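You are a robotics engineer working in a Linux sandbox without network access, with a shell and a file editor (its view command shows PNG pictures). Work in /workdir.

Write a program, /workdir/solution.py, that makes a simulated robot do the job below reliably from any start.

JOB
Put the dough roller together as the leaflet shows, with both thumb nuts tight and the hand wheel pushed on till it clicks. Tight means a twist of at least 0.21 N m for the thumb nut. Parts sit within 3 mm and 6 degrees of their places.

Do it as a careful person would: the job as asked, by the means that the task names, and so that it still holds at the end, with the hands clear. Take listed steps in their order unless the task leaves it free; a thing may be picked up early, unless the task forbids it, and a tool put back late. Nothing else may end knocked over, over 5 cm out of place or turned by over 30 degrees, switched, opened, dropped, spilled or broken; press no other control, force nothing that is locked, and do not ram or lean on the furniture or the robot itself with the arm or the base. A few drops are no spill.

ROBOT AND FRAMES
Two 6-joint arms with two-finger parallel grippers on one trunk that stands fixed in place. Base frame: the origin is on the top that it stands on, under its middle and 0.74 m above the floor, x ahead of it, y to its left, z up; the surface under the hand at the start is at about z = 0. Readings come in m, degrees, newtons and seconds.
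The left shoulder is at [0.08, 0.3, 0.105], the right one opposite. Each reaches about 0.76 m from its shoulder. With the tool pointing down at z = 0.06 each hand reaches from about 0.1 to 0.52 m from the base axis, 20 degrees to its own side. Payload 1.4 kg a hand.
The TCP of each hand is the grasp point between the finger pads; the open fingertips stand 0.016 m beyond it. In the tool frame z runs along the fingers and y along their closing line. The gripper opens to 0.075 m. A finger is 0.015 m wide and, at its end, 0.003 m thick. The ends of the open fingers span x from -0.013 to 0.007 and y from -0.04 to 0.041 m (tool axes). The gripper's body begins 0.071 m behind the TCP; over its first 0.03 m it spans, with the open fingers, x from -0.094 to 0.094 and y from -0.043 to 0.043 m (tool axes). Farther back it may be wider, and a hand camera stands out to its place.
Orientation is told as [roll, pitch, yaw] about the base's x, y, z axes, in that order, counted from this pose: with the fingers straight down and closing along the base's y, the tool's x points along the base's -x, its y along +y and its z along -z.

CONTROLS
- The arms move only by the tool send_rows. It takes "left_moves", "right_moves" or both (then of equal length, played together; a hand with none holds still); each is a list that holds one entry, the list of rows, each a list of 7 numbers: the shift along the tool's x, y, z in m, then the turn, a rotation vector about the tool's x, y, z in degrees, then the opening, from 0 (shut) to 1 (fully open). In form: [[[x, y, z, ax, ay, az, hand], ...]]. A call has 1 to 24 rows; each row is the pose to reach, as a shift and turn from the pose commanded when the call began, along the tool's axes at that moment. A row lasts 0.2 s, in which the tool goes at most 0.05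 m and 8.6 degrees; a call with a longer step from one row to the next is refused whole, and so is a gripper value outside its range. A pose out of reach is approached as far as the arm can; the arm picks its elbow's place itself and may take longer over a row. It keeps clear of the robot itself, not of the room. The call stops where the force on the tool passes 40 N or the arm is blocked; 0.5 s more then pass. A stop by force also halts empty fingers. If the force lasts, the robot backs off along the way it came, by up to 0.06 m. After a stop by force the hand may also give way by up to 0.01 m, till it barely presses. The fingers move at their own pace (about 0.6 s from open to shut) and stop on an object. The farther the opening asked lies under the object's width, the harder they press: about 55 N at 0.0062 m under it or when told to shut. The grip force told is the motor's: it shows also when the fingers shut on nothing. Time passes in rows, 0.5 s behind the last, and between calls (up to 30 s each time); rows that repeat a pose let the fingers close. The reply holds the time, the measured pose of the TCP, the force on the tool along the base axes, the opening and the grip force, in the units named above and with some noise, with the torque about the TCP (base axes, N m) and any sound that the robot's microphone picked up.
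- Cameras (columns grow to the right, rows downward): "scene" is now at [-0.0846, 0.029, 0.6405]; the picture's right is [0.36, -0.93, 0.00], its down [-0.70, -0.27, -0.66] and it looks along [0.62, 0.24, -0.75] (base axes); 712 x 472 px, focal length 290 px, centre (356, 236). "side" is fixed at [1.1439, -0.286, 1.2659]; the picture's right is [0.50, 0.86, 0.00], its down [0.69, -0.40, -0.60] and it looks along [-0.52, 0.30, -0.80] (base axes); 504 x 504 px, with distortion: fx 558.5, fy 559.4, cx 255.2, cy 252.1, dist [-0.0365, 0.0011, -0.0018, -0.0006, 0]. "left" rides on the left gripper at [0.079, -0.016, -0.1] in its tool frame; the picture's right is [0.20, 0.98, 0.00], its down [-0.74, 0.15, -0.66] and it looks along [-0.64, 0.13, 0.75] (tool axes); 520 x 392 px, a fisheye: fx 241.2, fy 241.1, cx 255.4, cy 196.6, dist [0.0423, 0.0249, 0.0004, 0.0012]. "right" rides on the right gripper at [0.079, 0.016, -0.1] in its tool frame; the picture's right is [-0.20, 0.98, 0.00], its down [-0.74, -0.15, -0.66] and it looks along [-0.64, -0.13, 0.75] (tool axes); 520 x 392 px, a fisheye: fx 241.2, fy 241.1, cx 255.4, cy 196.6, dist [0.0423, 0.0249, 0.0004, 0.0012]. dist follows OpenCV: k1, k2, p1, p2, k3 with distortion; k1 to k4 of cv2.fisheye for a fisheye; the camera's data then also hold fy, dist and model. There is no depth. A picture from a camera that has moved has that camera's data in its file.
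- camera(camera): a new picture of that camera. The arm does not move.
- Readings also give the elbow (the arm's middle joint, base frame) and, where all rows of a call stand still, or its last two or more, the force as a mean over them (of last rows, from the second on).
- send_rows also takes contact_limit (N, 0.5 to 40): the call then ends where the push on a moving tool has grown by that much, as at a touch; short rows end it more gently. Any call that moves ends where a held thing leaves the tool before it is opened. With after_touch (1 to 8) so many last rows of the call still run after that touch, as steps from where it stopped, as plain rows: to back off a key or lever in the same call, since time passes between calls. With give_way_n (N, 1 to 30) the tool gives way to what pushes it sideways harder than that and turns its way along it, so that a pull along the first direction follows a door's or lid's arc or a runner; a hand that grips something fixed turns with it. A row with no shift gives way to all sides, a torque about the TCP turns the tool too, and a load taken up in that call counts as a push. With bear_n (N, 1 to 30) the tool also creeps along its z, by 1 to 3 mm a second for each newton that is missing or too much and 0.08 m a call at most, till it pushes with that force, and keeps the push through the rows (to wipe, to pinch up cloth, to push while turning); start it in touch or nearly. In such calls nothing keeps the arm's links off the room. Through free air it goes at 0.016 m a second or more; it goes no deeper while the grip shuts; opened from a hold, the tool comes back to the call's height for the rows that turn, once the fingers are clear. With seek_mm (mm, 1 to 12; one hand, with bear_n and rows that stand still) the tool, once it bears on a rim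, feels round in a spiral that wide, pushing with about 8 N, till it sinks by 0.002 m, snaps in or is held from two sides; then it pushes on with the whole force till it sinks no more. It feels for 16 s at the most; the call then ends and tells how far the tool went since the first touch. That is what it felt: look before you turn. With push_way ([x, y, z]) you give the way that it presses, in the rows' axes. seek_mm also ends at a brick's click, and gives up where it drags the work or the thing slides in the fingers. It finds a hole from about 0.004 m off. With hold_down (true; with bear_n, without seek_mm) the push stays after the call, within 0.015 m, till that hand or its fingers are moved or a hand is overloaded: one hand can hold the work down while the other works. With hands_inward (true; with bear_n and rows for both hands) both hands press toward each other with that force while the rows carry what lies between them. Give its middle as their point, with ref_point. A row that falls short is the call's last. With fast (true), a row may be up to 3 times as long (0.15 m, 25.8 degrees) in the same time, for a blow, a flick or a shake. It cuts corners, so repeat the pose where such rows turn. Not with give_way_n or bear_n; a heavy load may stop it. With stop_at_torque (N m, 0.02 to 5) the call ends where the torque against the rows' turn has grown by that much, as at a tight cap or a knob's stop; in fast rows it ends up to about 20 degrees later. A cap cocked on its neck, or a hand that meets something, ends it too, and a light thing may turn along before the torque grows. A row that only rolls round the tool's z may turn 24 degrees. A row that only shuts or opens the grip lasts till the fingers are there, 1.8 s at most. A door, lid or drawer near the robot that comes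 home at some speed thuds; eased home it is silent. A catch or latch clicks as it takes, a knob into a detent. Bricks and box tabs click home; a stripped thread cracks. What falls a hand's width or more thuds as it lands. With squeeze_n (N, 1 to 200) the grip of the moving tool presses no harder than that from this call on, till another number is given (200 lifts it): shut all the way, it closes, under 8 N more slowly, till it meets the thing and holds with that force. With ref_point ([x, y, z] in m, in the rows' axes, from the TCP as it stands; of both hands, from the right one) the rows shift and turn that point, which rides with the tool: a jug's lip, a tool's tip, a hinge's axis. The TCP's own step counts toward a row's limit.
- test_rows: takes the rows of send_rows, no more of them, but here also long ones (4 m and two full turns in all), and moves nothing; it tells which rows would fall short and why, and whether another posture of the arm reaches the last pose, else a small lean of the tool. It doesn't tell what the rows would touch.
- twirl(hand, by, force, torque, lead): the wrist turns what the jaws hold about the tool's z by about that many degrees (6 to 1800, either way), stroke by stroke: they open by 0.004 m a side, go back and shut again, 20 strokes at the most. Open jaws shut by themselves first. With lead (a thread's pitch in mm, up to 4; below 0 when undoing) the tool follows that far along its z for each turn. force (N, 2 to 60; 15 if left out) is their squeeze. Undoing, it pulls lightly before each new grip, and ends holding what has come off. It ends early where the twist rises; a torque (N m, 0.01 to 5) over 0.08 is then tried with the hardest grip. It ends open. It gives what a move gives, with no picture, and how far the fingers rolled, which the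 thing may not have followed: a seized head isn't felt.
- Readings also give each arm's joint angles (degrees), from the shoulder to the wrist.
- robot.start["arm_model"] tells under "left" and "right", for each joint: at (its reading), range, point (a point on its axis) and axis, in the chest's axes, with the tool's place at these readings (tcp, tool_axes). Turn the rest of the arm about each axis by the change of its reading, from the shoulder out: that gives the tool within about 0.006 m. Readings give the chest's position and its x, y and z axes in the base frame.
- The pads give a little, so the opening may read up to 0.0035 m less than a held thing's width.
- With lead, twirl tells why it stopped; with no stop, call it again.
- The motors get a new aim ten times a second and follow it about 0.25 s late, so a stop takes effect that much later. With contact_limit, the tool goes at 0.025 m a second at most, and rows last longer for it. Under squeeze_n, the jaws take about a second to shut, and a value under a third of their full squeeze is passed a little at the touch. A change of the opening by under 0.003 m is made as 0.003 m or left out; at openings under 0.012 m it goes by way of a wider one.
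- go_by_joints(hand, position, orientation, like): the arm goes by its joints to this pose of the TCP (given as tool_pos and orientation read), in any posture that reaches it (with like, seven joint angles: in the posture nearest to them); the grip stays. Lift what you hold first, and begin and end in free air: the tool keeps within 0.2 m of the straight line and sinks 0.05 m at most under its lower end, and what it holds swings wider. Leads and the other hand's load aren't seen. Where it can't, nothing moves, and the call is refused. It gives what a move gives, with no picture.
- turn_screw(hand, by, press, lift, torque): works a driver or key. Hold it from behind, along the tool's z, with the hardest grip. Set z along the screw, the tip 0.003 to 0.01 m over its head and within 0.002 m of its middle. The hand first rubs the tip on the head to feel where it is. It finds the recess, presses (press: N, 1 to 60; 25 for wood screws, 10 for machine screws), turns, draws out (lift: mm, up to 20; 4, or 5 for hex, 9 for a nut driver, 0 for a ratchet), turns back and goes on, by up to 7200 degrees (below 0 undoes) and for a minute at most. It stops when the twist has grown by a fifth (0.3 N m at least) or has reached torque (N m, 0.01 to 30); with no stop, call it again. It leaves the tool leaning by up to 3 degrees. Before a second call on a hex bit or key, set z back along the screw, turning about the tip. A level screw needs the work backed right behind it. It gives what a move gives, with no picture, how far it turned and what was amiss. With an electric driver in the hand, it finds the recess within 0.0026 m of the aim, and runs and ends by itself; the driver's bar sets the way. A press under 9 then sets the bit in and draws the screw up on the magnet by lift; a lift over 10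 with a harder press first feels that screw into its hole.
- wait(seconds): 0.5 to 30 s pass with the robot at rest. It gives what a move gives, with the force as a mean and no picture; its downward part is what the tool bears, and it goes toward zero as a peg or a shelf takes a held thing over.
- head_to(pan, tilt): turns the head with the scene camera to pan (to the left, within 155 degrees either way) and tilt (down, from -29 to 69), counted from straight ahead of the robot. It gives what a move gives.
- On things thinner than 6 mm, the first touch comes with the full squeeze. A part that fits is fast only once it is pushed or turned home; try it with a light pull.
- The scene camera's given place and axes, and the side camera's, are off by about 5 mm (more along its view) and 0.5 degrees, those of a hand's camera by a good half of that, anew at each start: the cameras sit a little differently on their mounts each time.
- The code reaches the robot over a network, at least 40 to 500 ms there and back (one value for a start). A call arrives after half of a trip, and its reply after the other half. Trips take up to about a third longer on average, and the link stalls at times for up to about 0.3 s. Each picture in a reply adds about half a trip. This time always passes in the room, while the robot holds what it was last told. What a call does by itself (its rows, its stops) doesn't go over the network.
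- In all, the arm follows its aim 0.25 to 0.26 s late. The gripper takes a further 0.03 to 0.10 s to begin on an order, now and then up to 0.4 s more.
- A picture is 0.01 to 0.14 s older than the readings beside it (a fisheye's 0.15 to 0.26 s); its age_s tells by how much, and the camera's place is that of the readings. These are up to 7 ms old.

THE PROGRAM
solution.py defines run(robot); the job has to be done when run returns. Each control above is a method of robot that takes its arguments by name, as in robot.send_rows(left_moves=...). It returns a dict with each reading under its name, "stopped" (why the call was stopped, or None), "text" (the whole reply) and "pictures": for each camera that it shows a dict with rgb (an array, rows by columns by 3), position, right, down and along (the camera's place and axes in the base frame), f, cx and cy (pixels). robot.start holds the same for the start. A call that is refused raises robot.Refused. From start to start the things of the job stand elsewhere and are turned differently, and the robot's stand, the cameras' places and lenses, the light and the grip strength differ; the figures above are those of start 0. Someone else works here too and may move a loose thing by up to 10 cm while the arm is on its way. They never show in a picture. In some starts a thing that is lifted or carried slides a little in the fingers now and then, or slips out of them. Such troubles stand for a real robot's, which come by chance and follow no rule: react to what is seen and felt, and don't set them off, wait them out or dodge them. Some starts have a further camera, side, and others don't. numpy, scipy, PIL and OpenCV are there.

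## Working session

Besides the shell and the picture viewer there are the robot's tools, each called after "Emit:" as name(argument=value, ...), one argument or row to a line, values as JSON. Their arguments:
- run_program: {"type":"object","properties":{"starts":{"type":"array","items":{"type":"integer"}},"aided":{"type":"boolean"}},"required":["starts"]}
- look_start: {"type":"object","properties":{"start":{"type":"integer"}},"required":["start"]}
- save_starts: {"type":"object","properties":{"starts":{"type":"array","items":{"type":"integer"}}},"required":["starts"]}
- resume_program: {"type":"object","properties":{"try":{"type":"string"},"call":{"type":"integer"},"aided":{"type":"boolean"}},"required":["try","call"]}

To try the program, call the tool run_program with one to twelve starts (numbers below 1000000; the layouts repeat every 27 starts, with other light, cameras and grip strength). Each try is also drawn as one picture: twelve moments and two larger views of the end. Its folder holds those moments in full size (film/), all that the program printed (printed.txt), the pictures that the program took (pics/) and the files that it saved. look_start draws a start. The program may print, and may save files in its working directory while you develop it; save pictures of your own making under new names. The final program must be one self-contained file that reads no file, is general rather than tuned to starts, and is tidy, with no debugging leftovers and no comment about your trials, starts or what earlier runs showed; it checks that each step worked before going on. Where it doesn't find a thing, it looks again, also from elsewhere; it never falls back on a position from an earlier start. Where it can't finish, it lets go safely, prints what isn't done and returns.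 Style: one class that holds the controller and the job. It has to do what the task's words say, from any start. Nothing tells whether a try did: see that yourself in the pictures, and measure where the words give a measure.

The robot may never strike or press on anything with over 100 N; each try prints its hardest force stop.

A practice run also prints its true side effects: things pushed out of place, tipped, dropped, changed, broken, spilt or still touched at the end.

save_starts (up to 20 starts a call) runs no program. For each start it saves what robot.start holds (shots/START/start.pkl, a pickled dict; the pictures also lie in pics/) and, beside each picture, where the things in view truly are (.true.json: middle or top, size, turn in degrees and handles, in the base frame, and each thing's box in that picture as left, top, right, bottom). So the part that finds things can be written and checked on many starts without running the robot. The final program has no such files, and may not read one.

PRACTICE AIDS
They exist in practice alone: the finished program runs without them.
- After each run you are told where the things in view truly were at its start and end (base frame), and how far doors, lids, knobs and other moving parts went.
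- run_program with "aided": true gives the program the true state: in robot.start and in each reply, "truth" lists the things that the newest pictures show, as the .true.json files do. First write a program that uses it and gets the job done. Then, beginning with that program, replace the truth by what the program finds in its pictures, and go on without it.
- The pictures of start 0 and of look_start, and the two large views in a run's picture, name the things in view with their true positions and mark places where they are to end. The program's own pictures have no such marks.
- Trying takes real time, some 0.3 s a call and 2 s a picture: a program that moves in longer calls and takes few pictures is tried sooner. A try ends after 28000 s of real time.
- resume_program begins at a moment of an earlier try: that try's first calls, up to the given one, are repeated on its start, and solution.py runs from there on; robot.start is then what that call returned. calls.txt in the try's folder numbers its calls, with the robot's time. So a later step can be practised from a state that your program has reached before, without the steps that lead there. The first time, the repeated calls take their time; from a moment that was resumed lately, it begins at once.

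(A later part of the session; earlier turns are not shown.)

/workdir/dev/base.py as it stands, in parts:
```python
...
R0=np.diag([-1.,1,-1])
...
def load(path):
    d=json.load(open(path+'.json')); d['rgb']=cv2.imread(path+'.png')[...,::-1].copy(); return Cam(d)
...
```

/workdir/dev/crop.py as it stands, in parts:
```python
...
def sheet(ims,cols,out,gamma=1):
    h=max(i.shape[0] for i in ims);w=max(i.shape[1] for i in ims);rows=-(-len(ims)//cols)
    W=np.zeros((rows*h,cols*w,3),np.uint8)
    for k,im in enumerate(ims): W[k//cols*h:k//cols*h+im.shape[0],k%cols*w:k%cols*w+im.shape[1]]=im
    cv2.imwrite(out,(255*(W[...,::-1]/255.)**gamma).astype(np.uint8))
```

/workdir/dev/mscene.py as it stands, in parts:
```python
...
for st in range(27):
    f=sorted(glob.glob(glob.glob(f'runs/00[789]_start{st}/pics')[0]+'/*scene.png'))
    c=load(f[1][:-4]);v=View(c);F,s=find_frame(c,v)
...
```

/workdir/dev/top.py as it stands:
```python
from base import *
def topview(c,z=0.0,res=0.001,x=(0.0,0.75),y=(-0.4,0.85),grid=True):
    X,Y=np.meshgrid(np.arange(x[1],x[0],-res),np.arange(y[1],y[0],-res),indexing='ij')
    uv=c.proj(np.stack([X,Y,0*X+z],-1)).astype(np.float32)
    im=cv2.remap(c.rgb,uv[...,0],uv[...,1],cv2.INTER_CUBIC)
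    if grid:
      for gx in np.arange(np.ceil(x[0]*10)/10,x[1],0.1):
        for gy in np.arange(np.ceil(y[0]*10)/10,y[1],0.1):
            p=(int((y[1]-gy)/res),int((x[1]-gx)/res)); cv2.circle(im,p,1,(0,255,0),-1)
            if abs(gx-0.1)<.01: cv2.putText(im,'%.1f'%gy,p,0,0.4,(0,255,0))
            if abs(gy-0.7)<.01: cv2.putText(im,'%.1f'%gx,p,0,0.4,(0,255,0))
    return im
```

View /workdir/tmp/a.png

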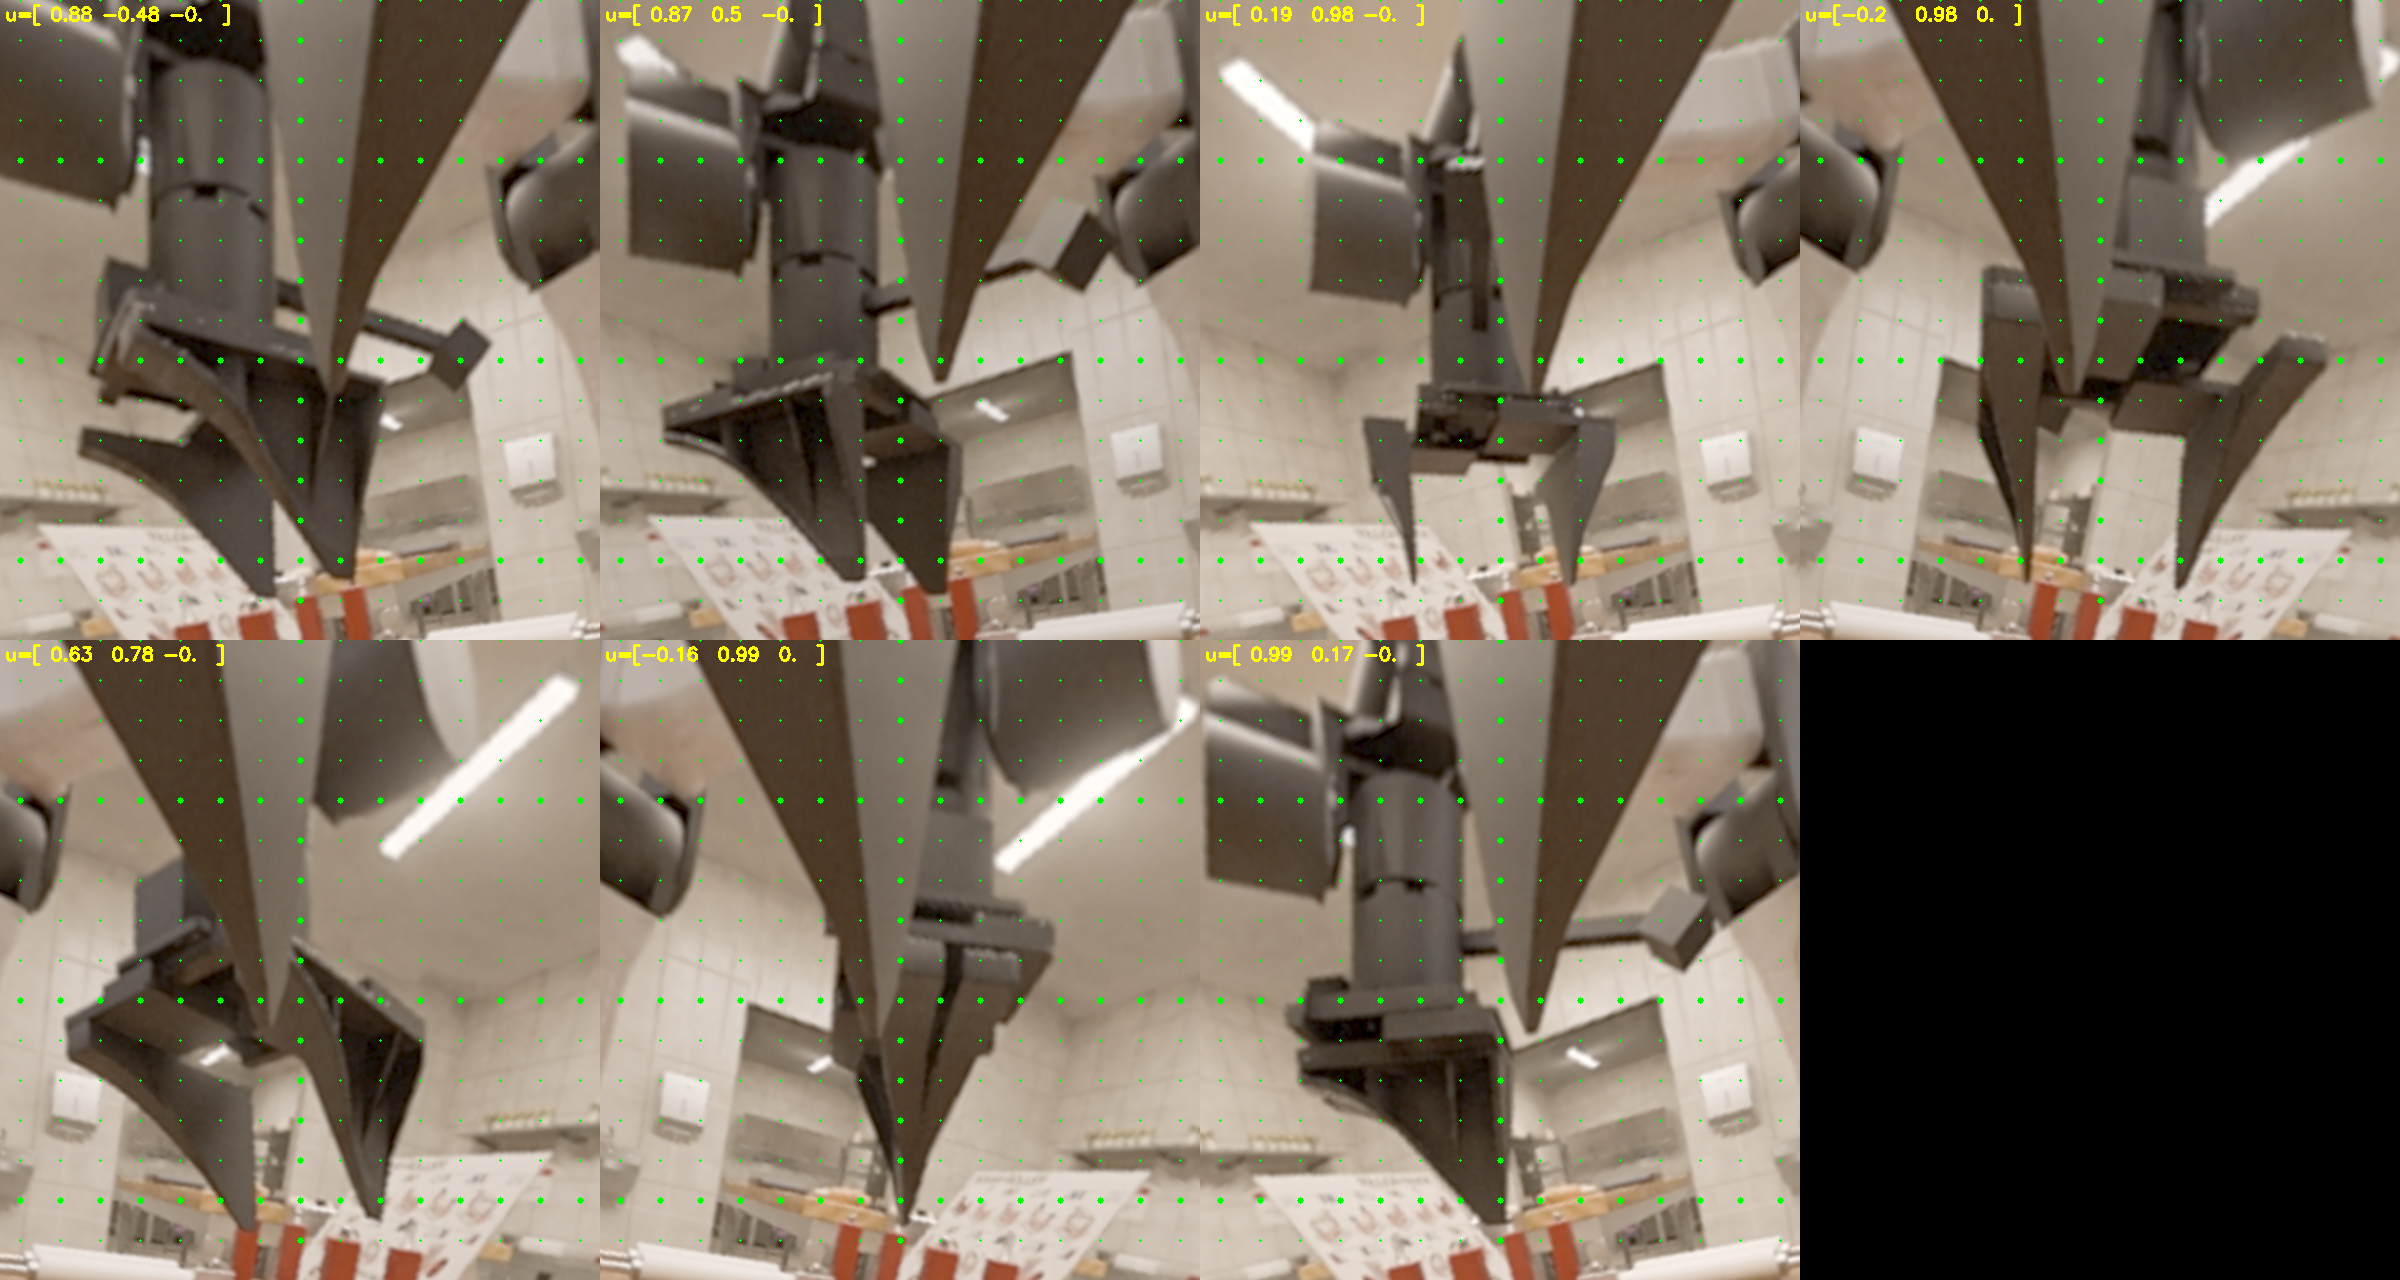

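View /workdir/tmp/b.png

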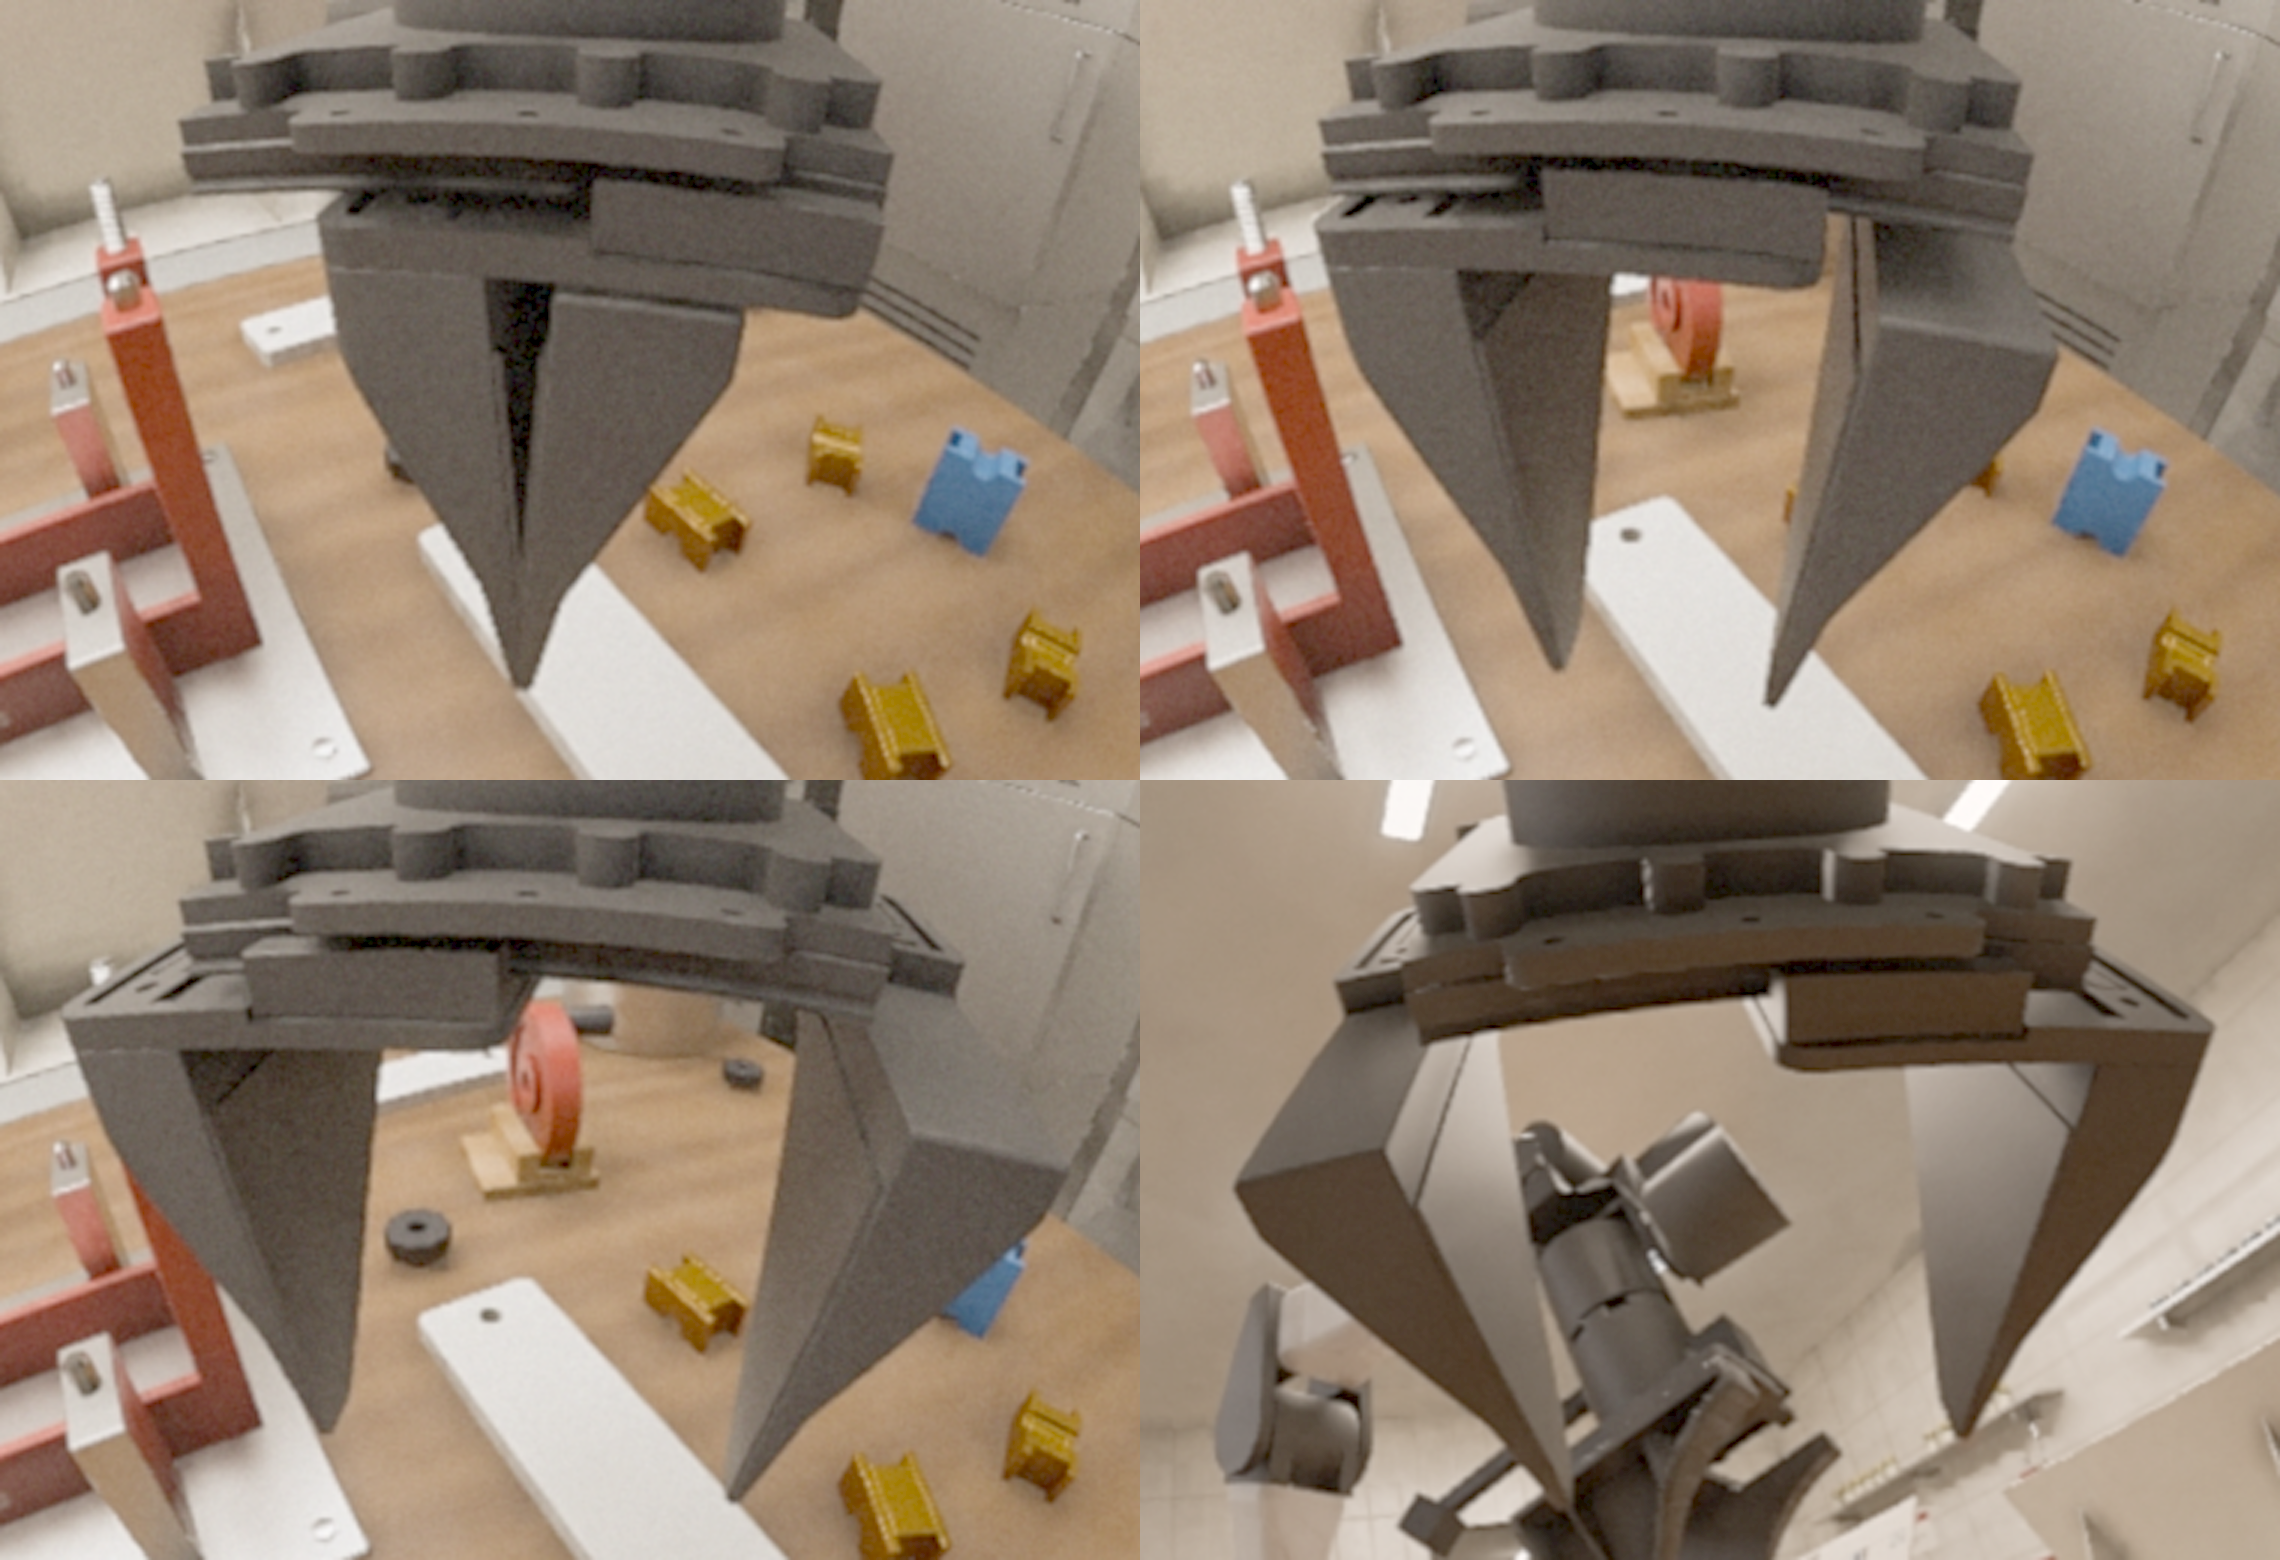

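```bash
cd /workdir
python3 - <<'E'
import sys;sys.path.insert(0,'dev')
from top import *;from crop import sheet
import glob
ims=[]
for st in range(27):
    f=sorted(glob.glob(glob.glob(f'runs/00[789]_start{st}/pics')[0]+'/*scene.png'))
    im=topview(load(f[1][:-4]),0.005,.0024,(-.05,.85),(-.45,.9));cv2.putText(im,str(st),(5,20),0,.7,(255,255,0),2);ims.append(im)
sheet(ims[:16],4,'tmp/a.png');sheet(ims[16:],4,'tmp/b.png')
E
```

```text
(no output)
```

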